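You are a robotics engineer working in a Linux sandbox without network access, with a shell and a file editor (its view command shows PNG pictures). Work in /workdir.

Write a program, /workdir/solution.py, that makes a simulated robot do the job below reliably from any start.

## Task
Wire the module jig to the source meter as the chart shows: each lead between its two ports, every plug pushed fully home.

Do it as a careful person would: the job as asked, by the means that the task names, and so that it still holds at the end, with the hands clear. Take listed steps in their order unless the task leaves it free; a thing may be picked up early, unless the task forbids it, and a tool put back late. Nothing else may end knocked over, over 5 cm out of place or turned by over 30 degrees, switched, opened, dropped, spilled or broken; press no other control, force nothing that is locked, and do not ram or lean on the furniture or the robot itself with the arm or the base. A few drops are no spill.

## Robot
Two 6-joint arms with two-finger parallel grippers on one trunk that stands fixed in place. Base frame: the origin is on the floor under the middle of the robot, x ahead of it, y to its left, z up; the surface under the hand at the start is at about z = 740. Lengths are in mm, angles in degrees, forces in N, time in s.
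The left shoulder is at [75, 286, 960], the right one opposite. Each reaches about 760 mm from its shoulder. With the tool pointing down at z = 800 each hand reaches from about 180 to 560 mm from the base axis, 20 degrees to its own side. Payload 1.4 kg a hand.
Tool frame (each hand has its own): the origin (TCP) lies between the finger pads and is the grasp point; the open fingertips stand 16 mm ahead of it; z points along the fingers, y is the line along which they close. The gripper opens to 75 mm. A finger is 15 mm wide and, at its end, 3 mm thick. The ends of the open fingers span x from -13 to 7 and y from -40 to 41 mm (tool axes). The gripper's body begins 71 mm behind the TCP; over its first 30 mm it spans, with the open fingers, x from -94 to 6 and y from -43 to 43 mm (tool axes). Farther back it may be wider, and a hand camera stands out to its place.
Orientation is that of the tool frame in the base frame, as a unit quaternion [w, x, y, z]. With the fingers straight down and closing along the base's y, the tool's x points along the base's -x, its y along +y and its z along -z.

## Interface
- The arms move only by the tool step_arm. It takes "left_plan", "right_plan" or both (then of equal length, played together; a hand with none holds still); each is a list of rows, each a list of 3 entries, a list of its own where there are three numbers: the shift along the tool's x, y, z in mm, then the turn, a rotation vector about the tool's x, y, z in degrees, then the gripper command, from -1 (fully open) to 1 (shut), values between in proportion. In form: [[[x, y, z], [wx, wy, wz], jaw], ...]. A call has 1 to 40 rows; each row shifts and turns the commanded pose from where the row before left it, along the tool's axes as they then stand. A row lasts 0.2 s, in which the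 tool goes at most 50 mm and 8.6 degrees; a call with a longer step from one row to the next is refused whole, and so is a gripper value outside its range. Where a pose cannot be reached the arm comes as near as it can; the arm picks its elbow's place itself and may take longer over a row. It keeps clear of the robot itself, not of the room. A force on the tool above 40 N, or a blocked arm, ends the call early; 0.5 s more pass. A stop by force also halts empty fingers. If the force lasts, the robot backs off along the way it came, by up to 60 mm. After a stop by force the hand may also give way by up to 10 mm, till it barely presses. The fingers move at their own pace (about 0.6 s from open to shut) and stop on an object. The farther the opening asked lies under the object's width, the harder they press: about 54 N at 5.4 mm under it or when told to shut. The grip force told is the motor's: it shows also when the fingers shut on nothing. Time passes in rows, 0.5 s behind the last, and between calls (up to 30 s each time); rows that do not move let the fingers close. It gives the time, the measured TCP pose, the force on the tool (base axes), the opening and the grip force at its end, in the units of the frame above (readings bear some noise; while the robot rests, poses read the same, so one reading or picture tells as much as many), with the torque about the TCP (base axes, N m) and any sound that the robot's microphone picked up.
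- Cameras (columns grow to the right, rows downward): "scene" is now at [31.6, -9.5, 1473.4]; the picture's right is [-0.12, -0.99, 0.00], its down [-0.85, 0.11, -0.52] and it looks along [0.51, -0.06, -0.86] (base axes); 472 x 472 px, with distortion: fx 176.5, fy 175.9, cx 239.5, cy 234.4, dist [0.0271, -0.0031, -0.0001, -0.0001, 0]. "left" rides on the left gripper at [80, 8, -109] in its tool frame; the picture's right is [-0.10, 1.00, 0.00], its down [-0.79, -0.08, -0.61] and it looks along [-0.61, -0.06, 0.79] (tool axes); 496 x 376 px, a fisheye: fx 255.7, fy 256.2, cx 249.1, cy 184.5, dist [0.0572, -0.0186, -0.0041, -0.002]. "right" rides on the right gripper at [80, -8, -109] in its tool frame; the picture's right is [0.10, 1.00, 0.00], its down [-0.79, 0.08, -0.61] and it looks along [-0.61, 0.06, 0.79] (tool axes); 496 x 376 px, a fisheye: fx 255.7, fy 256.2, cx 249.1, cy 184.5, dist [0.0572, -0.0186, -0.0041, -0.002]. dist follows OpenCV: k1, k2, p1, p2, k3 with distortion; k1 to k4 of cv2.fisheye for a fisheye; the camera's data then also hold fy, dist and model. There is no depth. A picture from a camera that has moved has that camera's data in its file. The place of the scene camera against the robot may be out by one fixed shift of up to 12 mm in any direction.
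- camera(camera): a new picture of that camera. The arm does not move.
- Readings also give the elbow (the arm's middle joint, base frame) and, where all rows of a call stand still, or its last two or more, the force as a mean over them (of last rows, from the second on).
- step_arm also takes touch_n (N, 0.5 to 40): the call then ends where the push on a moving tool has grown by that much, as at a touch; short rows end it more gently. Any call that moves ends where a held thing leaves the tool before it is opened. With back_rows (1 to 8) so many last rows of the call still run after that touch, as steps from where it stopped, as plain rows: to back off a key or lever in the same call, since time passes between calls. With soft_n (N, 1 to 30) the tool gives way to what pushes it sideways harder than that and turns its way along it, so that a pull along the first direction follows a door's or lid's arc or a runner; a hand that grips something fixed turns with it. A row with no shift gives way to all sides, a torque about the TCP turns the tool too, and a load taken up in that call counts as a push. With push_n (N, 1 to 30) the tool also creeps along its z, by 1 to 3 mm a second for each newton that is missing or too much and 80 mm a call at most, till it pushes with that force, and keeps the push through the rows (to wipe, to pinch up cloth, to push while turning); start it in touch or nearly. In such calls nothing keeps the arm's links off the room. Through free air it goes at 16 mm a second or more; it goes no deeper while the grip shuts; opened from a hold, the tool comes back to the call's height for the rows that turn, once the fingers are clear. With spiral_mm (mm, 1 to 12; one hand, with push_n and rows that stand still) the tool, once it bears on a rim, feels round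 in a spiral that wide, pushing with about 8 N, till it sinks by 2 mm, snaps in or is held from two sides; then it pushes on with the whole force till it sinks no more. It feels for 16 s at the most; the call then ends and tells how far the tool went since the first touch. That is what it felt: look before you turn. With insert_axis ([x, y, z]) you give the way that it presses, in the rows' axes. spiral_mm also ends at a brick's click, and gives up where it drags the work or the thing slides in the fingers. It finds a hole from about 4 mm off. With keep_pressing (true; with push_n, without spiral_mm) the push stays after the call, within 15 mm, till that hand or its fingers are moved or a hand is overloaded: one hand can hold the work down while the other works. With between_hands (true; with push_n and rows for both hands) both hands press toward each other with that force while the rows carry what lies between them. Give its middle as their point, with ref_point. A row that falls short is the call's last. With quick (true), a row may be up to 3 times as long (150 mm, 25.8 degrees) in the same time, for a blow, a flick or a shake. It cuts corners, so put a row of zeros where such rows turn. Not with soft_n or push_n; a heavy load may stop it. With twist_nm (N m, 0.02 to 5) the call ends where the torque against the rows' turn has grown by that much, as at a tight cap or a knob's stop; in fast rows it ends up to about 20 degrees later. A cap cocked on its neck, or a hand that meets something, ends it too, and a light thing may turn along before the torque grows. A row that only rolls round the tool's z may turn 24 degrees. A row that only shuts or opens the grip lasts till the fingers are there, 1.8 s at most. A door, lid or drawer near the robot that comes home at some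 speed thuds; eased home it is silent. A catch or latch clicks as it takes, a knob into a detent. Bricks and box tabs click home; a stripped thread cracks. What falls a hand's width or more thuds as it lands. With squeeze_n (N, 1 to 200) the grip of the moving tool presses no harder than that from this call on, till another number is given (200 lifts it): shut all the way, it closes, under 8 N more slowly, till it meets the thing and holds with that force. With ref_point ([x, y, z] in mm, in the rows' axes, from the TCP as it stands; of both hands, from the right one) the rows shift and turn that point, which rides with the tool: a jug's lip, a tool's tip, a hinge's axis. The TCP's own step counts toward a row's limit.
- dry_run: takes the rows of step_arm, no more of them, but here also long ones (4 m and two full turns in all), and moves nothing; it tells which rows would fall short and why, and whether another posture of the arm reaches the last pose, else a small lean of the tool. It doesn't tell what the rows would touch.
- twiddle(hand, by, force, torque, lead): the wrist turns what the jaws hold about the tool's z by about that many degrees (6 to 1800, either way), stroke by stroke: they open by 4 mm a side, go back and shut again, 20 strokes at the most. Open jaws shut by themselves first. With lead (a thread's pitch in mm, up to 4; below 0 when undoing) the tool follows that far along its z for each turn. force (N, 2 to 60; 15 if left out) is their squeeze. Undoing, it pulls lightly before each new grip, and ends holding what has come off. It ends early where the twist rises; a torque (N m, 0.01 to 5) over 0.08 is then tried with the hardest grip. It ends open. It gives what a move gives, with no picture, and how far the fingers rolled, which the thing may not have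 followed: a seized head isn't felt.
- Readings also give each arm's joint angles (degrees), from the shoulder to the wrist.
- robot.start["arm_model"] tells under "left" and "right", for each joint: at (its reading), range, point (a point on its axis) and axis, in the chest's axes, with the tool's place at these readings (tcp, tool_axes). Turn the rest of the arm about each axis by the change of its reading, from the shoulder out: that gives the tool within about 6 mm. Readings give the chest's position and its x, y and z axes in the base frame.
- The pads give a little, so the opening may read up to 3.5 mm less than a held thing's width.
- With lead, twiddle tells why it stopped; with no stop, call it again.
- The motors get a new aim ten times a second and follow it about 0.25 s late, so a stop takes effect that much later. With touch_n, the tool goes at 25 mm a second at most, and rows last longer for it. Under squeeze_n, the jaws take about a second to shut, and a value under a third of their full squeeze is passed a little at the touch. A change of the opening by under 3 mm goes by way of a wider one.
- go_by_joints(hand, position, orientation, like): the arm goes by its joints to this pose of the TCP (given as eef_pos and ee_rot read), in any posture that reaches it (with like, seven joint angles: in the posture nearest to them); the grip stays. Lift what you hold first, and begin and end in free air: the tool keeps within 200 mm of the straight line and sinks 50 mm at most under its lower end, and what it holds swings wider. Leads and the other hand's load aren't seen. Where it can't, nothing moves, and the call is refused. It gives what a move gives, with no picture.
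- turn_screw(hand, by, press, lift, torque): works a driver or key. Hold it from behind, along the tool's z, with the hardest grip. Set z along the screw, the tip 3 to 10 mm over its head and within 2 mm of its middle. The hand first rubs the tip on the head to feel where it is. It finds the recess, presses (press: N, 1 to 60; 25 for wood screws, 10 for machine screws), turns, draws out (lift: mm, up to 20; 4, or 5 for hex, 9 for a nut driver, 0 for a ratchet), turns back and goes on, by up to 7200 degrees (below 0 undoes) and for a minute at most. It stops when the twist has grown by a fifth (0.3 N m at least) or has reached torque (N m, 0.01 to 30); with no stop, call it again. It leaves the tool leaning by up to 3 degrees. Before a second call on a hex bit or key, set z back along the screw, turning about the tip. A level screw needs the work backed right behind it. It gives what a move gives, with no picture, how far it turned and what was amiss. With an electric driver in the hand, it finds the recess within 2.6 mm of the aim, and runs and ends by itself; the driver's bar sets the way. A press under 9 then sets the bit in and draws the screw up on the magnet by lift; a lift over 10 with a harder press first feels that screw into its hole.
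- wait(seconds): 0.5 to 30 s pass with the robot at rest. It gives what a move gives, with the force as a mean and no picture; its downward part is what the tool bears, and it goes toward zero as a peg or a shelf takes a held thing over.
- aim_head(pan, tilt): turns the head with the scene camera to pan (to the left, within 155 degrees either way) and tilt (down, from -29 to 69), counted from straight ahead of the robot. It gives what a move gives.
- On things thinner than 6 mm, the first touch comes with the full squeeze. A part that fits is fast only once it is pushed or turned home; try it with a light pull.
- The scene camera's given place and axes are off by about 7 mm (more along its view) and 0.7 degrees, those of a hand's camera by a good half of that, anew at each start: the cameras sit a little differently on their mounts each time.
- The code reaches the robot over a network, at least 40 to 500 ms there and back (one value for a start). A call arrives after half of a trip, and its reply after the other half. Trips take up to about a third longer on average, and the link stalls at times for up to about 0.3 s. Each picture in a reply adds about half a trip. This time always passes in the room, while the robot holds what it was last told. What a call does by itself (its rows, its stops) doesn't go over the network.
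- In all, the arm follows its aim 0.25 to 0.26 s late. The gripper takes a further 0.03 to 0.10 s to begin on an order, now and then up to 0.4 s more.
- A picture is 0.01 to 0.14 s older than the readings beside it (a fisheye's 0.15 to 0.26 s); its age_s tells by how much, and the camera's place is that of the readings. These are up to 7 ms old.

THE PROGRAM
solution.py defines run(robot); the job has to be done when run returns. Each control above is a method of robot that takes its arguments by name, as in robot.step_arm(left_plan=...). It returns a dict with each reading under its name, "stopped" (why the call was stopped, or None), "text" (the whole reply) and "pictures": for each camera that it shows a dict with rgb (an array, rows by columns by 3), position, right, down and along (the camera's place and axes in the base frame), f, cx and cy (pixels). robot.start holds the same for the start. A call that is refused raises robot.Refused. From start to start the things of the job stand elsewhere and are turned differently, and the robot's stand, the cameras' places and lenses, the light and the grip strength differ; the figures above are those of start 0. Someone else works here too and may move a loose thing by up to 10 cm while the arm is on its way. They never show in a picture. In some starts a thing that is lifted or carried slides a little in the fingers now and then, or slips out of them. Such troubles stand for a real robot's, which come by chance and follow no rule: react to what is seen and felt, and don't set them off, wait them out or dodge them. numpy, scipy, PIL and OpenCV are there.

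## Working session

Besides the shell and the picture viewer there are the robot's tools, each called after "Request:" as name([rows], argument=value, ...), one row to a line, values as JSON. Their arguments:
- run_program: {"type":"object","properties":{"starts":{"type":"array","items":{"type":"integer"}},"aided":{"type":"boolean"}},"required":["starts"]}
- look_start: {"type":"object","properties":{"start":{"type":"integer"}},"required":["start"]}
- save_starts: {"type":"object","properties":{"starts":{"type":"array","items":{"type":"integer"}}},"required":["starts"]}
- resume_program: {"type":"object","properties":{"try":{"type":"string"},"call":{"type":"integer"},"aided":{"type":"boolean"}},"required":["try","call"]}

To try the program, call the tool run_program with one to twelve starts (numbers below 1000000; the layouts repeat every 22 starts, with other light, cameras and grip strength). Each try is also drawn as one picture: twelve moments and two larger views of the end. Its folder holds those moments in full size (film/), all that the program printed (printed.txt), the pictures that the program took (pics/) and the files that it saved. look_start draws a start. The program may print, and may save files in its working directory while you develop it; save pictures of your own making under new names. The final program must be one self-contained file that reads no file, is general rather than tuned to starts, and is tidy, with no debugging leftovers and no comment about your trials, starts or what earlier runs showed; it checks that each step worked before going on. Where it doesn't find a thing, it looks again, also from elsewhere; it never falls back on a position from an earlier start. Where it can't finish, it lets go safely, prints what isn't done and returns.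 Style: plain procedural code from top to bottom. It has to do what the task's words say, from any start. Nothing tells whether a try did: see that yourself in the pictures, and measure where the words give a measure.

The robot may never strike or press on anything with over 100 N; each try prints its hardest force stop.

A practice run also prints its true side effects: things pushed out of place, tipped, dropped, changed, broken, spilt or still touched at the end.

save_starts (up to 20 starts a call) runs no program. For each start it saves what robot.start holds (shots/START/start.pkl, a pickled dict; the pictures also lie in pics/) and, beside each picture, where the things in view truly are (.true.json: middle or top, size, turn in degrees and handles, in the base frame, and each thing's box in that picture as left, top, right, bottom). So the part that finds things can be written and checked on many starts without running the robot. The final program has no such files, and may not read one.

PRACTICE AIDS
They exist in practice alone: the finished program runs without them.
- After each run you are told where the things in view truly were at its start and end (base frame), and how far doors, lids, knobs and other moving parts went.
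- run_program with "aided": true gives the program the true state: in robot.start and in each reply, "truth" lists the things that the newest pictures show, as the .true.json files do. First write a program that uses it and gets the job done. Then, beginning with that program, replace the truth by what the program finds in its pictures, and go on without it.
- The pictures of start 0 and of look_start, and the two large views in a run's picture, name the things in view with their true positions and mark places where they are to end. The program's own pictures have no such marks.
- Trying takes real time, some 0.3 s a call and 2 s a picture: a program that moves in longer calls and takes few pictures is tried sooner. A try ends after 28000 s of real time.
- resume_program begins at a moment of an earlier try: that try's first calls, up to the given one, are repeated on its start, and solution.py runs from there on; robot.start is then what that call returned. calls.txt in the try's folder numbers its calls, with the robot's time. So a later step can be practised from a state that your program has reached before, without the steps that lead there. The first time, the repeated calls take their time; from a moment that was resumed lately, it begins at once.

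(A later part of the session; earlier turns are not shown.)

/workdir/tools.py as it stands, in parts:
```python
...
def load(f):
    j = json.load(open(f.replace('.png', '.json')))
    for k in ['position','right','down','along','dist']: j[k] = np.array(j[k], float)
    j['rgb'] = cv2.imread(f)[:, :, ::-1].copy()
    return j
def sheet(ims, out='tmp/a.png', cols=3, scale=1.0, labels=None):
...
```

View /workdir/tmp/a.png

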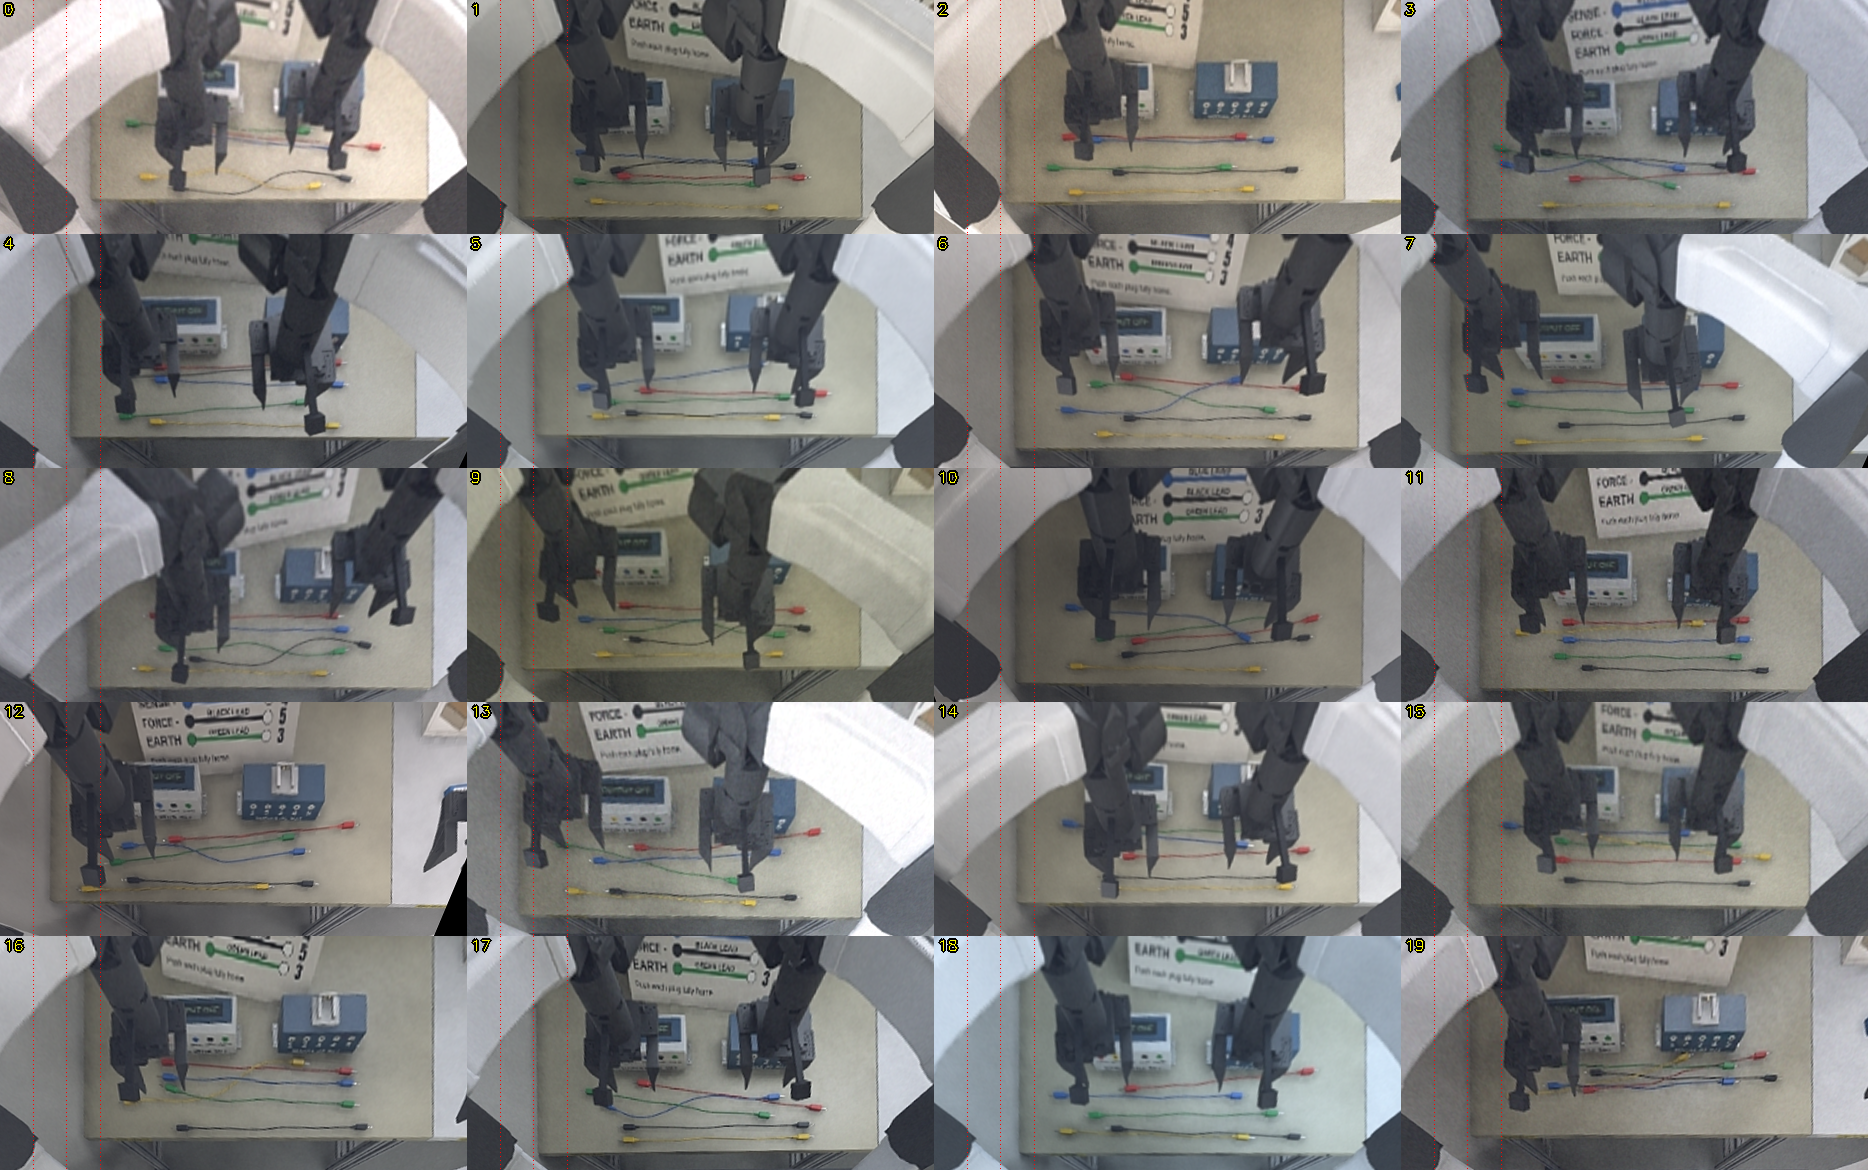

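```bash
cd /workdir; cat > kin.py <<'EOF'
import numpy as np
from scipy.spatial.transform import Rotation as Rot
JOINTS = [0, 1, 3, 4, 5, 6]
DOWN = np.diag([-1., 1, -1])
def rot(v):
    return Rot.from_rotvec(v).as_matrix()
def rotvec(R):
    return Rot.from_matrix(R).as_rotvec()
def ori(yaw, pitch=0, roll=0):
    return Rot.from_euler('ZYX', [yaw, -pitch, roll], degrees=True).as_matrix() @ DOWN
def pose(r, h):
    q = r[h + '_ee_rot']
    return np.array(r[h + '_eef_pos'], float), Rot.from_quat([q[1], q[2], q[3], q[0]]).as_matrix()
def make_model(start, h):
    m = start['arm_model'][h]; c = np.array(start['chest position']); A = np.array(start['chest axes']).T
    ax = np.array(m['axis'])[JOINTS] @ A.T
    return dict(at=np.radians(m['at'])[JOINTS], lim=np.radians(m['range'])[JOINTS], pt=np.array(m['point'])[JOINTS] @ A.T + c,
                ax=ax / np.linalg.norm(ax, axis=1)[:, None], p=A @ m['tcp'] + c, R=Rot.from_matrix(A @ np.array(m['tool_axes']).T).as_matrix())
def fk(m, q):
    R = np.eye(3); t = np.zeros(3); ax = []; pt = []
    Rs = rot(m['ax'] * (q - m['at'])[:, None])
    for a, c, Ri in zip(m['ax'], m['pt'], Rs):
        ax.append(R @ a); pt.append(R @ c + t)
        t = t + R @ (c - Ri @ c); R = R @ Ri
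    p = R @ m['p'] + t; ax = np.array(ax)
    return p, R @ m['R'], np.vstack([np.cross(ax, p - np.array(pt)).T, ax.T])
def ik(m, p, R, q, clip=False):
    q = np.array(q, float); W = np.array([1, 1, 1, 200, 200, 200.])
    for _ in range(60):
        p0, R0, J = fk(m, q)
        e = np.r_[p - p0, rotvec(R @ R0.T)] * W
        if np.linalg.norm(e) < .003: break
        J = J * W[:, None]
        dq = np.linalg.solve(J.T @ J + 4 * np.eye(6), J.T @ e)
        q += dq * min(1, .3 / np.abs(dq).max())
        if clip: q = np.clip(q, *m['lim'].T)
    return q
EOF
python3 -c "
from kin import *; import pickle
np.set_printoptions(precision=1,suppress=True,linewidth=150)
s=pickle.load(open('shots/0/start.pkl','rb'))
for h in ['left','right']:
    m=make_model(s,h); print(fk(m,m['at'])[0],pose(s,h)[0],np.degrees(rotvec(fk(m,m['at'])[1]@pose(s,h)[1].T)))
m=make_model(s,'left')
print(fk(m,np.radians([26.0, 40.0, 91.2, 27.7, 102.4, 23.3]))[0],[500-16.6,114,820-12.5])
print(fk(m,np.radians([-3.0, 19.7, 126.7, 34.9, 89.4, 87.7]))[0],[359-10.1,273-3.7,797.8])
for p in [(329,103),(365,89),(500,100),(271,331),(283,182),(326,427),(524,370)]:
    for pitch in (0,15,30):
        print(p,pitch,np.degrees(ik(m,np.r_[p,757.],ori(90,pitch),np.radians([0,40,90,50,90,80]))))
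for p in [(480,20),(480,300),(550,20),(550,300)]:
    for pitch in (0,15,30):
        print(p,pitch,np.degrees(ik(m,np.r_[p,797.],ori(0,pitch),np.radians([0,40,90,50,90,0]))))
"
cat > solution.py <<'EOF'
import sys; sys.path.insert(0,'/workdir')
import numpy as np, time, pickle, os
from kin import *
np.set_printoptions(precision=2,suppress=True,linewidth=200)
def rows(p0, R0, p1, R1, jaw, v=30, w=7, hold=0):
    rv = Rot.from_matrix(R0.T @ R1).as_rotvec(degrees=True)
    n = int(max(1, np.ceil(np.linalg.norm(p1 - p0) / v), np.ceil(np.linalg.norm(rv) / w)))
    out = []; R = R0
    for i in range(n):
        out.append([(R.T @ (p1 - p0) / n).tolist(), (rv / n).tolist(), jaw])
        R = R @ Rot.from_rotvec(rv / n, degrees=True).as_matrix()
    return out + [[[0,0,0],[0,0,0],jaw]] * hold

def run(robot):
    r = robot.start
    H=['left','right']
    M={h:make_model(r,h) for h in H}
    cmd={h:pose(r,h) for h in H}
    log=[]
    def mv(T, jaw=-1, tag='',hold=0, **kw):
        nonlocal r
        P={h:rows(*cmd[h],np.array(T[h][0],float),T[h][1],jaw,hold=hold) for h in T}
        n=max(len(v) for v in P.values())
        r = robot.step_arm(**{h + '_plan': P[h]+[[[0,0,0],[0,0,0],jaw]]*(n-len(P[h])) for h in T}, **kw)
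        for h in T: cmd[h]=(np.array(T[h][0],float),T[h][1])
        log.append((tag,dict(cmd),r))
        if r['stopped']: print(r['text'])
    mv({'left':([470,120,860],ori(0,15)),'right':([470,-220,860],ori(0,15))})
    q0={h:ik(M[h],*cmd[h],M[h]['at']) for h in H}
    for k in range(3): mv({h:cmd[h] for h in H},tag='still')
    for j in range(6):
        a=[.3,.3,.3,1,1,1][j]
        for s in [1,2,3,4,5,6,5,4,3,2,1,0,-1,-2,-3,-4,-5,-6,-4,-2,0]:
            mv({h:fk(M[h],q0[h]+np.radians(a*s)*np.eye(6)[j])[:2] for h in H},tag=j)
    rng=np.random.default_rng(0)
    for k in range(30):
        T={}
        for h,sg in zip(H,(1,-1)):
            T[h]=([rng.uniform(330,470),sg*rng.uniform(200,280),rng.uniform(860,900)],ori(sg*rng.uniform(0,80),rng.uniform(0,30)))
        mv(T,tag='rand')
        if k<6: mv(T,tag='after',hold=3)
    pickle.dump((robot.start,log),open('log.pkl','wb'))
EOF
```

```text
[264.1  70.2 989.9] [263.8  70.  989.9] [-0.  -0.1 -0. ]
[ 302.9 -148.1  992.5] [ 302.7 -148.2  992.6] [-0.  -0.  -0.1]
[483.9 113.9 807.4] [483.4, 114, 807.5]
[349.6 269.2 798. ] [348.9, 269.3, 797.8]
(329, 103) 0 [ 29.6  28.9 125.   26.   90.  119.6]
(329, 103) 15 [ 36.3  33.6 115.   40.4 102.  127.3]
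(329, 103) 30 [ 42.   42.  102.3  56.8 111.8 136.1]
(365, 89) 0 [ 28.7  34.7 114.4  30.8  90.  118.7]
(365, 89) 15 [ 34.7  39.6 103.9  45.2 102.3 125.7]
(365, 89) 30 [ 40.   48.1  90.4  61.8 112.5 134.1]
(500, 100) 0 [ 19.5  56.2  73.3  50.5  90.  109.5]
(500, 100) 15 [ 24.5  61.9  60.8  63.7 103.6 115.3]
(500, 100) 30 [ 29.1  74.2  38.2  83.3 115.9 122.8]
(271, 331) 0 [-19.6  16.2 146.5  17.2  90.   70.4]
(271, 331) 15 [ -8.3  12.6 149.5  15.7 104.8  81.5]
(271, 331) 30 [  3.8  14.8 148.8  18.5 119.9  94.4]
(283, 182) 0 [ 18.3  17.9 143.9  18.2  90.  108.4]
(283, 182) 15 [ 28.   20.8 137.1  29.3 103.2 118.8]
(283, 182) 30 [ 36.2  28.3 127.6  42.9 113.8 130.2]
(326, 427) 0 [-32.8  30.  123.2  26.8  90.   57.2]
(326, 427) 15 [-25.5  24.5 131.   18.  103.5  63.8]
(326, 427) 30 [-17.2  22.8 136.3  11.2 118.5  70.4]
(524, 370) 0 [-13.8  58.8  68.2  53.   90.   76.2]
(524, 370) 15 [ -8.5  55.5  73.3  48.9 104.8  81.2]
(524, 370) 30 [ -3.1  55.2  75.3  47.7 120.   86.4]
(480, 20) 0 [31.1 89.6 -2.9 92.6 90.  31.2]
(480, 20) 15 [33.7 57.6 59.9 49.9 98.3 32.8]
(480, 20) 30 [ 36.7  46.3  83.9  25.  107.4  32.9]
(480, 300) 0 [-0.  51.6 72.3 56.1 90.   0. ]
(480, 300) 15 [-0.  38.  96.2 30.8 90.   0. ]
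(480, 300) 30 [ -0.   28.6 115.9   5.5  90.    0. ]
(550, 20) 0 [27.6 78.7 21.2 79.6 90.  27.7]
(550, 20) 15 [29.8 73.3 29.9 63.2 97.4 28.9]
(550, 20) 30 [ 32.2  60.   58.1  35.8 105.4  28.6]
(550, 300) 0 [-0.  80.4 15.9 83.7 90.   0. ]
(550, 300) 15 [-0.  52.9 69.1 43.  90.   0. ]
(550, 300) 30 [-0.  40.9 94.5 14.6 90.   0. ]
```

Request:
run_program(starts=[0,1])

```text
start 0: the program ran to its end; ended at 196 s after 166 calls; force stops 0; side effects: none; picture: runs/004_start0/film.png
truly, at the start (base frame, mm): red lead middle [473.0, -157.0, 743.0]; red plug middle [498.0, 102.0, 747.0], turned -99.0 degrees; red plug middle [447.0, -416.0, 747.0], turned 83.0 degrees; yellow lead middle [356.0, 18.0, 743.0]; yellow plug middle [359.0, 273.0, 747.0], turned -89.0 degrees; yellow plug middle [332.0, -235.0, 747.0], turned 120.0 degrees; blue lead middle [471.0, -37.0, 743.0]; blue plug middle [504.0, 221.0, 747.0], turned -118.0 degrees; blue plug middle [441.0, -295.0, 747.0], turned 83.0 degrees; black lead middle [342.0, -78.0, 743.0]; black plug middle [324.0, 175.0, 747.0], turned -108.0 degrees; black plug middle [353.0, -328.0, 747.0], turned 44.0 degrees; green lead middle [507.0, 55.0, 743.0]; green plug middle [518.0, 315.0, 747.0], turned -84.0 degrees; green plug middle [496.0, -205.0, 747.0], turned 88.0 degrees
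truly, at the end (base frame, mm): red lead middle [473.0, -157.0, 743.0]; red plug middle [498.0, 102.0, 747.0], turned -99.0 degrees; red plug middle [447.0, -416.0, 747.0], turned 83.0 degrees; yellow lead middle [356.0, 18.0, 743.0]; yellow plug middle [359.0, 273.0, 747.0], turned -89.0 degrees; yellow plug middle [332.0, -235.0, 747.0], turned 120.0 degrees; blue lead middle [471.0, -37.0, 743.0]; blue plug middle [441.0, -295.0, 747.0], turned 83.0 degrees; black lead middle [342.0, -78.0, 743.0]; black plug middle [324.0, 175.0, 747.0], turned -108.0 degrees; black plug middle [353.0, -328.0, 747.0], turned 44.0 degrees; green lead middle [507.0, 55.0, 743.0]; green plug middle [518.0, 315.0, 747.0], turned -84.0 degrees; green plug middle [496.0, -205.0, 747.0], turned 88.0 degrees

start 1: the program ran to its end; ended at 183 s after 166 calls; force stops 0; side effects: none; picture: runs/004_start1/film.png
truly, at the start (base frame, mm): red lead middle [362.0, -30.0, 743.0]; red plug middle [362.0, 230.0, 747.0], turned -91.0 degrees; red plug middle [359.0, -290.0, 747.0], turned 88.0 degrees; yellow lead middle [280.0, 49.0, 743.0]; yellow plug middle [287.0, 309.0, 747.0], turned -93.0 degrees; yellow plug middle [271.0, -211.0, 747.0], turned 86.0 degrees; blue lead middle [419.0, 93.0, 743.0]; blue plug middle [430.0, 352.0, 747.0], turned -92.0 degrees; blue plug middle [406.0, -167.0, 747.0], turned 88.0 degrees; black lead middle [400.0, -5.0, 743.0]; black plug middle [379.0, 252.0, 747.0], turned -72.0 degrees; black plug middle [392.0, -265.0, 747.0], turned 88.0 degrees; green lead middle [343.0, 98.0, 743.0]; green plug middle [347.0, 358.0, 747.0], turned -92.0 degrees; green plug middle [339.0, -162.0, 747.0], turned 89.0 degrees
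truly, at the end (base frame, mm): red lead middle [362.0, -30.0, 743.0]; red plug middle [362.0, 230.0, 747.0], turned -91.0 degrees; red plug middle [359.0, -290.0, 747.0], turned 88.0 degrees; yellow lead middle [280.0, 49.0, 743.0]; yellow plug middle [287.0, 309.0, 747.0], turned -93.0 degrees; yellow plug middle [271.0, -211.0, 747.0], turned 86.0 degrees; blue lead middle [419.0, 93.0, 743.0]; blue plug middle [430.0, 352.0, 747.0], turned -92.0 degrees; blue plug middle [406.0, -167.0, 747.0], turned 88.0 degrees; black lead middle [400.0, -5.0, 743.0]; black plug middle [379.0, 252.0, 747.0], turned -72.0 degrees; black plug middle [392.0, -265.0, 747.0], turned 88.0 degrees; green lead middle [343.0, 98.0, 743.0]; green plug middle [347.0, 358.0, 747.0], turned -92.0 degrees; green plug middle [339.0, -162.0, 747.0], turned 89.0 degrees; wiring chart middle [774.0, -7.0, 873.0], turned -99.0 degrees
```

```bash
cd /workdir; cat > an1.py <<'EOF'
from kin import *; import pickle,sys
np.set_printoptions(precision=2,suppress=True,linewidth=220)
for run in ['runs/004_start0','runs/004_start1']:
  s,log=pickle.load(open(run+'/log.pkl','rb'))
  for h in ['left','right']:
    m=make_model(s,h)
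    D=[]
    for tag,cmd,r in log:
        qr=np.radians(r[h+'_joint angles'])[JOINTS]
        qc=ik(m,*cmd[h],qr); qm=ik(m,*pose(r,h),qr)
        J=fk(m,qm)[2]; tau=J.T@np.r_[np.array(r[h+'_force'])/1000,r[h+'_moment']]
        D.append((tag,np.degrees(qc),np.degrees(qm),tau,np.degrees(qr)))
    print(run,h)
    if run[-1]=='0' and h=='left':
      for j in range(6):
        d=[x for x in D if x[0]==j]
        print(j,'cmd',np.array([x[1][j] for x in d])-d[-1][1][j]); print('   got',np.array([x[2][j] for x in d])-d[-1][1][j])
    K=[]
    for j in range(6):
        e=np.array([x[1][j]-x[2][j] for x in D]); t=np.array([x[3][j] for x in D])
        c=np.polyfit(np.radians(e),t,1); K.append([c[0],c[1],np.std(t-np.polyval(c,np.radians(e)))])
    print('K',np.array(K).T)
    E=np.array([b[1]-b[2] for a,b in zip(D,D[1:]) if b[0]=='rand']); S=np.array([b[2]-a[2] for a,b in zip(D,D[1:]) if b[0]=='rand'])
    for sg in (1,-1):
        print(sg,np.array([E[S[:,j]*sg>.5,j].mean() for j in range(6)]),np.array([E[S[:,j]*sg>.5,j].std() for j in range(6)]))
    print('after',np.abs([b[2]-a[2] for a,b in zip(D,D[1:]) if b[0]=='after']).max(0), 'ik-read',np.abs([b[2]-b[4] for b in D]).max(0))
EOF
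python3 an1.py
```

```text
runs/004_start0 left
0 cmd [ 0.3  0.6  0.9  1.2  1.5  1.8  1.5  1.2  0.9  0.6  0.3  0.  -0.3 -0.6 -0.9 -1.2 -1.5 -1.8 -1.2 -0.6  0. ]
   got [ 0.34  0.47  0.62  0.67  0.96  1.23  1.24  1.06  0.89  0.82  0.74  0.44  0.16 -0.13 -0.42 -0.75 -1.1  -1.3  -1.2  -0.97 -0.48]
1 cmd [ 0.3  0.6  0.9  1.2  1.5  1.8  1.5  1.2  0.9  0.6  0.3 -0.  -0.3 -0.6 -0.9 -1.2 -1.5 -1.8 -1.2 -0.6  0. ]
   got [-0.79 -0.77 -0.1  -0.   -0.    0.51  0.54  0.54  0.56  0.47  0.55  0.54  0.5   0.48  0.51  0.4  -0.26 -0.28 -0.26 -0.26 -0.14]
2 cmd [ 0.3  0.6  0.9  1.2  1.5  1.8  1.5  1.2  0.9  0.6  0.3 -0.  -0.3 -0.6 -0.9 -1.2 -1.5 -1.8 -1.2 -0.6  0. ]
   got [ 0.16  0.1   0.19  1.01  1.25  1.25  1.19  1.32  1.29  1.25  1.15  0.65  0.49  0.17  0.07 -0.21 -0.52 -1.25 -1.4  -1.25 -0.53]
3 cmd [ 1.  2.  3.  4.  5.  6.  5.  4.  3.  2.  1. -0. -1. -2. -3. -4. -5. -6. -4. -2.  0.]
   got [ 0.22  1.43  2.02  3.1   4.2   5.4   5.66  5.35  4.16  3.12  2.27  1.16  0.6  -0.93 -1.54 -2.89 -3.68 -4.52 -4.73 -2.79 -1.01]
4 cmd [ 1.  2.  3.  4.  5.  6.  5.  4.  3.  2.  1.  0. -1. -2. -3. -4. -5. -6. -4. -2.  0.]
   got [ 0.24  1.12  2.1   2.97  4.34  5.03  5.29  4.71  3.78  2.79  1.76  0.77 -0.27 -1.24 -2.39 -3.22 -4.2  -4.98 -4.77 -3.06 -1.21]
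5 cmd [ 1.  2.  3.  4.  5.  6.  5.  4.  3.  2.  1. -0. -1. -2. -3. -4. -5. -6. -4. -2.  0.]
   got [ 0.19  1.01  2.01  2.92  4.02  5.04  5.15  5.05  4.04  2.91  2.06  1.03 -0.22 -1.23 -2.09 -3.07 -4.17 -5.23 -5.02 -3.27 -1.33]
K [[-24.26  15.75 -66.49  -0.84  -1.54  -1.86]
 [ -0.01   0.08   0.27   0.23   0.01  -0.02]
 [  0.2    0.38   0.48   0.63   0.09   0.06]]
1 [0.41 0.98 0.92 0.92 0.73 1.37] [0.16 0.23 0.23 0.54 0.36 0.91]
-1 [-0.44 -1.33 -0.98 -0.58 -0.7  -1.43] [0.13 0.17 0.37 0.81 0.31 0.82]
after [0.19 0.2  0.34 0.85 0.36 2.19] ik-read [0.11 0.24 0.37 0.28 0.15 0.18]
runs/004_start0 right
K [[-22.84  13.34 -74.78  -6.83  -1.37  -1.68]
 [ -0.01   0.08   0.38   0.1    0.    -0.  ]
 [  0.22   0.37   0.43   0.62   0.1    0.07]]
1 [0.38 1.   1.02 0.5  1.12 1.63] [0.1  0.2  0.49 0.47 0.37 0.85]
-1 [-0.42 -1.3  -0.68 -1.25 -1.08 -1.88] [0.13 0.21 0.22 0.75 0.37 0.85]
after [0.13 0.25 0.32 1.5  1.37 2.11] ik-read [0.12 0.18 0.24 0.21 0.16 0.16]
runs/004_start1 left
K [[-21.53  14.03 -65.21   5.49  -1.23  -1.23]
 [  0.     0.1    0.3    0.24   0.01  -0.01]
 [  0.21   0.4    0.47   0.62   0.09   0.07]]
1 [0.3  0.86 1.14 0.81 0.8  1.29] [0.13 0.17 0.18 0.45 0.4  0.78]
-1 [-0.32 -1.47 -0.85 -1.15 -0.7  -1.52] [0.11 0.18 0.33 0.65 0.34 0.97]
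after [0.12 0.23 0.33 0.71 0.39 2.  ] ik-read [0.12 0.16 0.29 0.26 0.16 0.2 ]
runs/004_start1 right
K [[-22.39   8.24 -71.65  -2.56  -1.86  -1.38]
 [ -0.02   0.11   0.35   0.13   0.03  -0.01]
 [  0.21   0.36   0.4    0.58   0.1    0.07]]
1 [0.48 0.98 0.91 0.52 1.24 1.75] [0.06 0.17 0.46 0.42 0.51 0.85]
-1 [-0.42 -1.29 -0.64 -1.36 -0.92 -1.62] [0.1  0.2  0.16 0.7  0.49 0.97]
after [0.08 0.18 0.32 1.23 1.12 1.96] ik-read [0.1  0.17 0.29 0.18 0.15 0.13]
```

```bash
cd /workdir; cat >> kin.py <<'EOF'
def joints(m, r, h):
    q = np.radians(r[h + '_joint angles'])[JOINTS]
    p, R = pose(r, h)
    p0, R0, J = fk(m, q)
    W = np.array([1, 1, 1, 80, 80, 80.])
    A = J * W[:, None]
    return q + np.linalg.solve(A.T @ A + 200 ** 2 * np.eye(6), A.T @ (W * np.r_[p - p0, rotvec(R @ R0.T)]))
EOF
cat > an1.py <<'EOF'
from kin import *; import pickle,sys
np.set_printoptions(precision=2,suppress=True,linewidth=220)
for run,h in [('runs/004_start0','left'),('runs/004_start1','right')]:
    s,log=pickle.load(open(run+'/log.pkl','rb'))
    m=make_model(s,h)
    D=[]
    for tag,cmd,r in log:
        qr=np.radians(r[h+'_joint angles'])[JOINTS]
        qc=ik(m,*cmd[h],qr); qm=joints(m,r,h)
        J=fk(m,qm)[2]; tau=J.T@np.r_[np.array(r[h+'_force'])/1000,r[h+'_moment']]
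        D.append((tag,np.degrees(qc),np.degrees(qm),tau,np.degrees(qr),fk(m,qr)[0]-pose(r,h)[0],r['chest position']))
    for j in range(6):
        d=[x for x in D if x[0]==j]
        print(j,'cmd',np.array([x[1][j] for x in d])-d[-1][1][j]); print('  got',np.array([x[2][j] for x in d])-d[-1][1][j]); print('  tau',np.array([x[3][j] for x in d]))
    print(np.mean([x[5] for x in D],0),np.std([x[5] for x in D],0),np.std([x[6] for x in D],0))
    E=np.radians([x[1]-x[2] for x in D if x[0] not in('rand','')]); T=np.array([x[3] for x in D if x[0] not in('rand','')])
    print(np.linalg.lstsq(np.c_[E,np.ones(len(E))],T,rcond=None)[0].T)
EOF
python3 an1.py
```

```text
0 cmd [ 0.3  0.6  0.9  1.2  1.5  1.8  1.5  1.2  0.9  0.6  0.3  0.  -0.3 -0.6 -0.9 -1.2 -1.5 -1.8 -1.2 -0.6  0. ]
  got [ 0.36  0.47  0.62  0.68  0.96  1.23  1.2   1.07  0.93  0.86  0.77  0.4   0.13 -0.15 -0.43 -0.79 -1.1  -1.32 -1.23 -0.96 -0.49]
  tau [ 0.13 -0.32  0.25 -0.31 -0.15 -0.07 -0.09 -0.32  0.13  0.17  0.12  0.07  0.25  0.17 -0.02  0.21  0.39  0.05  0.11 -0.55 -0.45]
1 cmd [ 0.3  0.6  0.9  1.2  1.5  1.8  1.5  1.2  0.9  0.6  0.3 -0.  -0.3 -0.6 -0.9 -1.2 -1.5 -1.8 -1.2 -0.6  0. ]
  got [-0.84 -0.84 -0.1  -0.    0.07  0.55  0.62  0.64  0.62  0.59  0.58  0.52  0.54  0.53  0.51  0.46 -0.16 -0.19 -0.18 -0.19 -0.15]
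  tau [ 0.03  0.32  0.82  0.16 -0.02  0.64  0.73  1.14  0.45  0.93  0.61  0.58 -0.36  0.26  0.35  0.35 -0.12  0.36  0.11  0.07 -0.2 ]
2 cmd [ 0.3  0.6  0.9  1.2  1.5  1.8  1.5  1.2  0.9  0.6  0.3 -0.  -0.3 -0.6 -0.9 -1.2 -1.5 -1.8 -1.2 -0.6  0. ]
  got [ 0.17  0.13  0.15  0.93  1.14  1.1   1.16  1.15  1.11  1.14  1.02  0.67  0.44 -0.13 -0.15 -0.25 -0.65 -1.2  -1.37 -1.28 -0.65]
  tau [ 0.76 -0.76 -0.36 -1.   -0.54 -0.87  0.2   0.05  0.68  0.76  0.7   1.15  1.32  1.79  1.66  0.83  1.16  0.96 -0.38 -0.76 -1.02]
3 cmd [ 1.  2.  3.  4.  5.  6.  5.  4.  3.  2.  1. -0. -1. -2. -3. -4. -5. -6. -4. -2.  0.]
  got [ 0.38  1.47  2.16  3.24  4.28  5.46  5.78  5.28  4.16  3.18  2.42  1.26  0.54 -0.85 -1.55 -2.81 -3.53 -4.51 -4.74 -2.72 -0.86]
  tau [-0.34 -0.17 -0.5  -0.38 -0.21  0.04  0.74  0.31  0.28  0.43  0.13  0.31  0.53  0.09  0.63  0.24  0.42  0.45  0.04  0.27  0.22]
4 cmd [ 1.  2.  3.  4.  5.  6.  5.  4.  3.  2.  1.  0. -1. -2. -3. -4. -5. -6. -4. -2.  0.]
  got [ 0.31  1.12  2.12  3.02  4.4   5.03  5.32  4.63  3.73  2.73  1.8   0.81 -0.28 -1.29 -2.31 -3.27 -4.28 -5.05 -4.86 -3.07 -1.08]
  tau [ 0.09  0.14 -0.09 -0.01  0.05 -0.05  0.02 -0.07  0.14  0.06  0.02  0.2   0.07  0.15  0.01  0.12  0.11  0.1   0.02 -0.09 -0.08]
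5 cmd [ 1.  2.  3.  4.  5.  6.  5.  4.  3.  2.  1. -0. -1. -2. -3. -4. -5. -6. -4. -2.  0.]
  got [ 0.27  0.98  1.99  2.89  3.98  4.99  5.18  4.99  4.07  2.97  2.08  0.99 -0.22 -1.13 -2.11 -3.11 -4.13 -5.22 -5.11 -3.32 -1.32]
  tau [-0.04 -0.13 -0.09 -0.03 -0.1  -0.03  0.06  0.03  0.06  0.05  0.03  0.02  0.07  0.09  0.11 -0.01  0.05  0.1  -0.06 -0.09 -0.04]
[ 0.24 -0.14  0.02] [0.22 0.25 0.27] [0.01 0.   0.  ]
[[-25.39   3.44   4.73  -1.25   2.78   0.64  -0.05]
 [  4.72  -1.42 -33.76  -6.     6.9    3.68   0.11]
 [  7.33  21.49 -56.08 -16.11   7.04   9.42   0.23]
 [  3.3   21.15 -34.92 -14.15   3.49   6.81   0.16]
 [  9.25  -1.4   -1.3    1.14  -3.13   0.52   0.01]
 [ -1.41  -1.26   3.05   1.17   0.76  -3.33  -0.02]]
0 cmd [ 0.3  0.6  0.9  1.2  1.5  1.8  1.5  1.2  0.9  0.6  0.3  0.  -0.3 -0.6 -0.9 -1.2 -1.5 -1.8 -1.2 -0.6  0. ]
  got [ 0.39  0.6   0.67  0.71  0.77  1.36  1.37  1.17  1.06  0.95  0.7   0.51  0.17 -0.14 -0.37 -0.73 -1.06 -1.13 -1.12 -0.81 -0.35]
  tau [-0.15  0.05  0.07 -0.41 -0.09  0.02 -0.14 -0.29 -0.19  0.11  0.3   0.61 -0.14  0.14  0.45  0.03  0.14  0.37 -0.11  0.15 -0.29]
1 cmd [ 0.3  0.6  0.9  1.2  1.5  1.8  1.5  1.2  0.9  0.6  0.3 -0.  -0.3 -0.6 -0.9 -1.2 -1.5 -1.8 -1.2 -0.6  0. ]
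  got [-0.69 -0.57 -0.43  0.15  0.26  0.85  0.86  0.85  0.88  0.86  0.82  0.78  0.77  0.74  0.72  0.59  0.44  0.16 -0.04 -0.03  0.04]
  tau [ 0.11  0.1  -0.05  0.39  0.26  0.44  0.34  0.53  0.57 -0.06  0.76  0.29  0.56  0.14  0.91  0.3   0.43  0.63 -0.05  0.28 -0.2 ]
2 cmd [ 0.3  0.6  0.9  1.2  1.5  1.8  1.5  1.2  0.9  0.6  0.3 -0.  -0.3 -0.6 -0.9 -1.2 -1.5 -1.8 -1.2 -0.6  0. ]
  got [ 0.13  0.14  0.73  0.74  0.76  1.37  1.44  1.44  1.25  1.25  1.05  0.7   0.32  0.   -0.09 -0.66 -0.96 -1.09 -1.18 -1.16 -1.1 ]
  tau [-0.69 -0.43 -0.73 -0.49 -0.39 -0.95  0.25  0.6   0.68  1.02  1.19  1.31  0.76  1.31  1.19  0.66  1.21  0.73  0.15 -0.85 -0.45]
3 cmd [ 1.  2.  3.  4.  5.  6.  5.  4.  3.  2.  1. -0. -1. -2. -3. -4. -5. -6. -4. -2.  0.]
  got [ 0.37  1.17  2.25  3.24  4.26  5.35  5.44  5.38  4.59  3.69  2.76  1.29  0.57 -0.65 -1.34 -2.33 -3.43 -4.32 -4.42 -2.83 -1.22]
  tau [-0.38 -0.41 -0.16 -0.34 -0.28 -0.3   0.01 -0.05  0.21  0.37  0.3  -0.29  0.16 -0.42  0.02  0.14 -0.28  0.22 -0.44 -0.29 -0.45]
4 cmd [ 1.  2.  3.  4.  5.  6.  5.  4.  3.  2.  1.  0. -1. -2. -3. -4. -5. -6. -4. -2.  0.]
  got [ 0.28  0.95  1.86  2.94  3.85  4.87  5.07  4.55  3.36  2.76  1.65  0.47 -0.46 -1.23 -2.36 -3.43 -4.42 -5.45 -4.92 -2.84 -1.04]
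  tau [-0.1  -0.03  0.06  0.01 -0.12  0.01  0.    0.05  0.05 -0.02  0.02 -0.01 -0.05  0.24  0.01  0.05  0.16  0.02 -0.14  0.16  0.  ]
5 cmd [ 1.  2.  3.  4.  5.  6.  5.  4.  3.  2.  1. -0. -1. -2. -3. -4. -5. -6. -4. -2.  0.]
  got [ 0.31  1.32  2.23  3.23  4.24  5.32  5.53  4.61  3.7   2.63  1.62  0.81 -0.28 -1.39 -2.28 -3.38 -4.48 -5.39 -4.89 -2.98 -0.77]
  tau [-0.06 -0.   -0.03 -0.04 -0.07 -0.03  0.01  0.05 -0.04  0.04  0.02  0.02  0.02  0.02 -0.02 -0.02  0.03  0.05  0.01 -0.05 -0.05]
[0.19 0.11 0.01] [0.24 0.27 0.22] [0. 0. 0.]
[[-23.46  -1.07  -0.46   1.05   2.62   5.98   0.  ]
 [  5.45  -8.11 -32.91  -3.32   4.48   4.     0.15]
 [ -5.15  14.97 -56.61 -11.21  15.9    0.8    0.29]
 [ -8.01  17.88 -33.78 -10.11  11.45  -2.26   0.17]
 [  9.13   0.07  -0.57  -0.21  -3.46  -1.92   0.01]
 [ -2.68  -1.33   1.55   0.1    0.04  -2.22  -0.  ]]
```

```bash
cd /workdir; cat > dev.py <<'EOF'
import numpy as np, time, pickle, os
from kin import *
from geo import *
np.set_printoptions(precision=1,suppress=True,linewidth=200)
H=['left','right']
S={}
BAND=np.radians([.42,1.15,.9,.9,.9,1.1]); BIAS=np.radians([0,-.18,.08,0,0,0])
def rows(p0, R0, p1, R1, jaw, v=30, w=7, hold=0):
    rv = Rot.from_matrix(R0.T @ R1).as_rotvec(degrees=True)
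    n = int(max(1, np.ceil(np.linalg.norm(p1 - p0) / v), np.ceil(np.linalg.norm(rv) / w)))
    out = []; R = R0
    for i in range(n):
        out.append([(R.T @ (p1 - p0) / n).tolist(), (rv / n).tolist(), jaw])
        R = R @ Rot.from_rotvec(rv / n, degrees=True).as_matrix()
    return out + [[[0,0,0],[0,0,0],jaw]] * hold
def init(robot):
    r=robot.start
    S.update(robot=robot,r=r,M={h:make_model(r,h) for h in H},cmd={h:pose(r,h) for h in H},jaw={h:-1 for h in H},log=[])
def step(h,plan,**kw):
    S['r']=r=S['robot'].step_arm(**{h+'_plan':plan},**kw)
    S['log'].append((h,plan,kw,dict(S['cmd']),r))
    return r
def mv(h,p,R,width=None,v=30,hold=0,comp=True,**kw):
    p=np.array(p,float); m=S['M'][h]
    if width is not None: S['jaw'][h]=1-width/37.5
    q0=joints(m,S['r'],h); q=ik(m,p,R,q0)
    pc,Rc=fk(m,q+BIAS+BAND*np.sign(q-q0))[:2] if comp else (p,R)
    plan=rows(*S['cmd'][h],pc,Rc,S['jaw'][h],v=v,hold=hold)
    S['cmd'][h]=(pc,Rc)
    r=step(h,plan,**kw)
    p1,R1=pose(r,h)
    print(h,p,'err',p1-p,np.degrees(rotvec(R1@R.T)),'F',r[h+'_force'],r[h+'_width'],r[h+'_finger_force'],r['stopped'])
def grip(h,width,**kw):
    S['jaw'][h]=1-width/37.5
    r=step(h,[[[0,0,0],[0,0,0],S['jaw'][h]]]*2,**kw)
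    print('grip',width,r[h+'_width'],r[h+'_finger_force'],r['stopped'])
def pic(h):
    r=S['robot'].camera(camera=h)
    S['log'].append(('pic',h,r,S['r']))
    return r['pictures'][h]
def done():
    pickle.dump((S['robot'].start,S['log']),open('log.pkl','wb'))
EOF
cat > solution.py <<'EOF'
import sys; sys.path.insert(0,'/workdir')
from dev import *
def run(robot):
    init(robot)
    for h,P,yaw,sock,pit in [('left',[359,271],90,[549,145,787],20),('right',[496,-203],-92,[549,-238,787],30)]:
        R=ori(yaw,pit)
        off=R@[-3,0,12]
        P=np.r_[P,747]
        mv(h,P+[-40,0,100],R,40); pic(h)
        for w in (75,30,14,5,0,36):
            grip(h,w); pic(h)
        mv(h,P-off+[0,0,40],R); pic(h)
        mv(h,P-off+[0,0,20],R,v=6); pic(h)
        mv(h,P-off+[0,0,6],R,v=6); pic(h)
        mv(h,P-off+[0,0,0],R,v=3); pic(h)
        mv(h,P-off+[0,0,-4],R,v=3); pic(h)
        mv(h,P-off+[0,0,-8],R,v=3); pic(h)
        grip(h,0); pic(h); print(S['r']['text'])
        mv(h,P-off+[-20,0,70],R,v=15); pic(h)
        R=ori(0,pit); off=R@[-3,0,12]; sock=np.array(sock)
        mv(h,sock-off+[-100,0,10],R,v=15); pic(h)
        mv(h,sock-off+[-70,0,0],R,v=15); pic(h)
        mv(h,sock-off+[-50,0,0],R,v=8); pic(h)
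        print([t for t in S['log'][-1][2]['truth'] if 'plug' in t['name'] and t['centre'][2]>755])
        pic('scene')
    done()
EOF
```

```text
(no output)
```

Request:
run_program(starts=[0], aided=true)

```text
start 0: the program ran to its end; ended at 70 s after 74 calls; force stops 0; side effects: wi yellow a is still touched; wi green b is still touched; picture: runs/005_start0/film.png
truly, at the start (base frame, mm): red lead middle [473.0, -157.0, 743.0]; red plug middle [498.0, 102.0, 747.0], turned -99.0 degrees; red plug middle [447.0, -416.0, 747.0], turned 83.0 degrees; yellow lead middle [356.0, 18.0, 743.0]; yellow plug middle [359.0, 273.0, 747.0], turned -89.0 degrees; yellow plug middle [332.0, -235.0, 747.0], turned 120.0 degrees; blue lead middle [471.0, -37.0, 743.0]; blue plug middle [504.0, 221.0, 747.0], turned -118.0 degrees; blue plug middle [441.0, -295.0, 747.0], turned 83.0 degrees; black lead middle [342.0, -78.0, 743.0]; black plug middle [324.0, 175.0, 747.0], turned -108.0 degrees; black plug middle [353.0, -328.0, 747.0], turned 44.0 degrees; green lead middle [507.0, 55.0, 743.0]; green plug middle [518.0, 315.0, 747.0], turned -84.0 degrees; green plug middle [496.0, -205.0, 747.0], turned 88.0 degrees
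truly, at the end (base frame, mm): red lead middle [469.0, -157.0, 743.0]; red plug middle [483.0, 103.0, 747.0], turned -109.0 degrees; red plug middle [447.0, -416.0, 747.0], turned 86.0 degrees; yellow lead middle [362.0, 2.0, 751.0]; yellow plug middle [503.0, 156.0, 783.0], turned -34.0 degrees; yellow plug middle [331.0, -247.0, 747.0], turned 141.0 degrees; blue lead middle [459.0, -38.0, 743.0]; blue plug middle [500.0, 213.0, 747.0], turned -149.0 degrees; blue plug middle [441.0, -297.0, 747.0], turned 86.0 degrees; black lead middle [342.0, -78.0, 743.0]; black plug middle [324.0, 175.0, 747.0], turned -112.0 degrees; black plug middle [353.0, -328.0, 747.0], turned 48.0 degrees; green lead middle [449.0, -48.0, 752.0]; green plug middle [519.0, 197.0, 747.0], turned 147.0 degrees; green plug middle [494.0, -237.0, 784.0], turned -25.0 degrees; wiring chart middle [826.0, 19.0, 873.0], turned -101.0 degrees
00.0, 154.0, 784.0], 'size': [14.0, 14.0, 66.0], 'yaw': -36.0, 'tilt': 89, 'foot_top_z': [775.0, 792.0]}]
right [ 456. -203.  847.] err [ 4.4  3.3 -1.8] [ 0.8 -1.   1.3] F [-4.2, -2.2, -0.9] 40.0 0.1 None
grip 75 75.0 0.0 None
grip 30 30.0 0.0 None
grip 14 14.0 0.0 None
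grip 5 4.0 0.1 None
grip 0 0.0 41.5 None
grip 36 36.0 0.0 None
right [ 496.3 -194.4  795.9] err [-3.9 -0.6 -3.6] [-0.2  0.7  0. ] F [-4.9, -2.0, -0.6] 36.0 0.0 None
right [ 496.3 -194.4  775.9] err [-0.9  0.5  3.4] [0.  0.2 0.4] F [-1.8, -0.8, 3.2] 35.8 0.0 None
right [ 496.3 -194.4  761.9] err [-1.7  1.  13.2] [ 0.3  0.2 -0.1] F [-2.5, 1.1, 6.5] 35.6 0.1 None
right [ 496.3 -194.4  755.9] err [-2.6  0.1 17.4] [0.  0.6 0.3] F [-3.1, 0.8, 8.2] 35.6 0.1 None
right [ 496.3 -194.4  751.9] err [-4.7 -1.6  3.8] [-0.3  1.   0.1] F [-1.9, 1.3, 6.3] 36.0 0.2 None
right [ 496.3 -194.4  747.9] err [-4.2 -1.2  7.7] [-0.2  0.9 -0. ] F [-8.4, -1.8, 4.4] 35.8 0.0 None
grip 0 13.6 53.6 None
time: 60.5
left_eef_pos: [493.5, 149.2, 798.3]
left_ee_rot: [0.173, 0.002, 0.985, 0.004]
left_force: [-3.2, 0.4, -0.1]
left_mean force: [-3.17, 0.91, 0.21]
left_moment: [-0.02, -0.02, 0.02]
left_width: 13.4
left_finger_force: 53.6
left_joint angles: [20.0, 42.2, 0.0, 88.9, 30.2, 97.1, 18.6]
left_elbow: [245.0, 232.0, 1155.9]
right_eef_pos: [493.1, -194.9, 755.8]
right_ee_rot: [0.175, 0.694, 0.672, -0.192]
right_force: [-6.1, -2.0, 4.2]
right_mean force: [-6.94, -2.01, 4.08]
right_moment: [-0.04, 0.03, 0.03]
right_width: 13.6
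right_finger_force: 53.6
right_joint angles: [19.0, 59.3, 0.0, 68.0, 65.2, 117.6, 114.0]
right_elbow: [294.1, -219.9, 1095.1]
right joints allow a turn about the tool's z of: [0.0, -90.0]
chest position: [-0.0, -0.0, 960.0]
chest axes: [[1.0, 0.0, 0.0001], [0.0, 1.0, 0.0], [-0.0001, 0.0, 1.0]]
head pan, tilt: [-7.0, 59.0]
right [ 476.3 -194.4  825.9] err [ 0.1 -1.  -4.5] [-0.1 -0.1 -0.4] F [4.4, 1.9, -0.4] 13.6 53.7 None
right [ 440.4 -238.   805.9] err [-4.3 -1.1 -2.2] [-0.1  0.6 -1.8] F [3.4, 1.3, -1.0] 13.6 53.8 None
right [ 470.4 -238.   795.9] err [-1.7  1.3 -1. ] [-0.1 -0.   0.6] F [-3.7, 0.8, -0.8] 13.6 54.7 None
right [ 490.4 -238.   795.9] err [-0.7  1.  -0.2] [-0.3 -0.   0.5] F [-3.7, 0.1, -0.1] 13.6 54.1 None
[{'name': 'yellow plug', 'centre': [503.0, 156.0, 783.0], 'size': [14.0, 14.0, 66.0], 'yaw': -34.0, 'tilt': 89, 'foot_top_z': [775.0, 792.0]}, {'name': 'green plug', 'centre': [494.0, -237.0, 785.0], 'size': [14.0, 14.0, 66.0], 'yaw': -27.0, 'tilt': 88, 'foot_top_z': [776.0, 793.0]}]
```

```bash
cd /workdir; grep -E "^(left|grip)" runs/005_start0/printed.txt | grep -v "^left_"; python3 -c "
from tools import *
L=sorted(glob.glob('runs/005_start0/pics/*left.png'));R=sorted(glob.glob('runs/005_start0/pics/*right.png'))
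print(len(L))
sheet([L[i] for i in (4,6,8,10,13,14,15,17)]+[R[i] for i in (4,6,8,10,13,14,15,17)],cols=4)
sheet([load(f)['rgb'][::-1,::-1][50:290,120:380] for f in (L[16],L[17],L[18],R[16],R[17],R[18])],'tmp/b.png',scale=2.4)
"
```

```text
left [319. 271. 847.] err [ 0.3 -0.7  8.5] [-0.2 -1.4 -0.8] F [0.0, 0.0, 1.2] 40.0 0.1 None
grip 75 75.0 0.1 None
grip 30 30.6 0.0 None
grip 14 13.6 0.1 None
grip 5 5.0 0.0 None
grip 0 0.0 40.2 None
grip 36 36.0 0.1 None
left [359.  264.1 797.3] err [-2.1 -2.7 -0.2] [-0.5  0.4 -0.4] F [-2.6, 1.0, 0.0] 36.0 0.0 None
left [359.  264.1 777.3] err [-1.5  1.  -0.6] [ 0.2 -0.1  0.3] F [0.9, -0.4, 1.8] 36.0 0.0 None
left [359.  264.1 763.3] err [-2.8 -2.  -1.1] [-0.2  0.3 -0.4] F [0.3, -0.3, 2.2] 36.0 0.0 None
left [359.  264.1 757.3] err [-2.5  0.3  2.3] [-0.1  0.4 -0.2] F [-3.5, -0.8, 3.9] 35.8 0.0 None
left [359.  264.1 753.3] err [-2.3 -1.4  5.8] [-0.   0.8 -0.3] F [-4.4, 0.2, 6.5] 35.8 0.0 None
left [359.  264.1 749.3] err [-2.4  0.2  8.9] [-0.1  0.7 -0. ] F [-0.4, -2.4, 14.8] 35.6 0.0 None
grip 0 13.6 53.8 None
left joints allow a turn about the tool's z of: [230.0, -10.0]
left [339.  264.1 827.3] err [-8.   0.5 -2.1] [-0.3  1.   0.8] F [1.2, 1.1, -1.2] 13.6 53.6 None
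left [442.1 145.  807.3] err [ 2.3 -0.1  0.8] [-0.7 -0.   1.5] F [-2.2, 0.9, 0.4] 13.6 53.9 None
left [472.1 145.  797.3] err [ 1.9 -1.5  1.5] [-0.4 -0.  -0.4] F [-3.8, 1.2, 0.2] 13.6 54.4 None
left [492.1 145.  797.3] err [0.2 2.1 1. ] [ 0.3 -0.1 -0.2] F [-4.7, 1.4, 0.5] 13.6 54.6 None
grip 75 75.0 0.0 None
grip 30 30.0 0.0 None
grip 14 14.0 0.0 None
grip 5 4.0 0.1 None
grip 0 0.0 41.5 None
grip 36 36.0 0.0 None
grip 0 13.6 53.6 None
19
```

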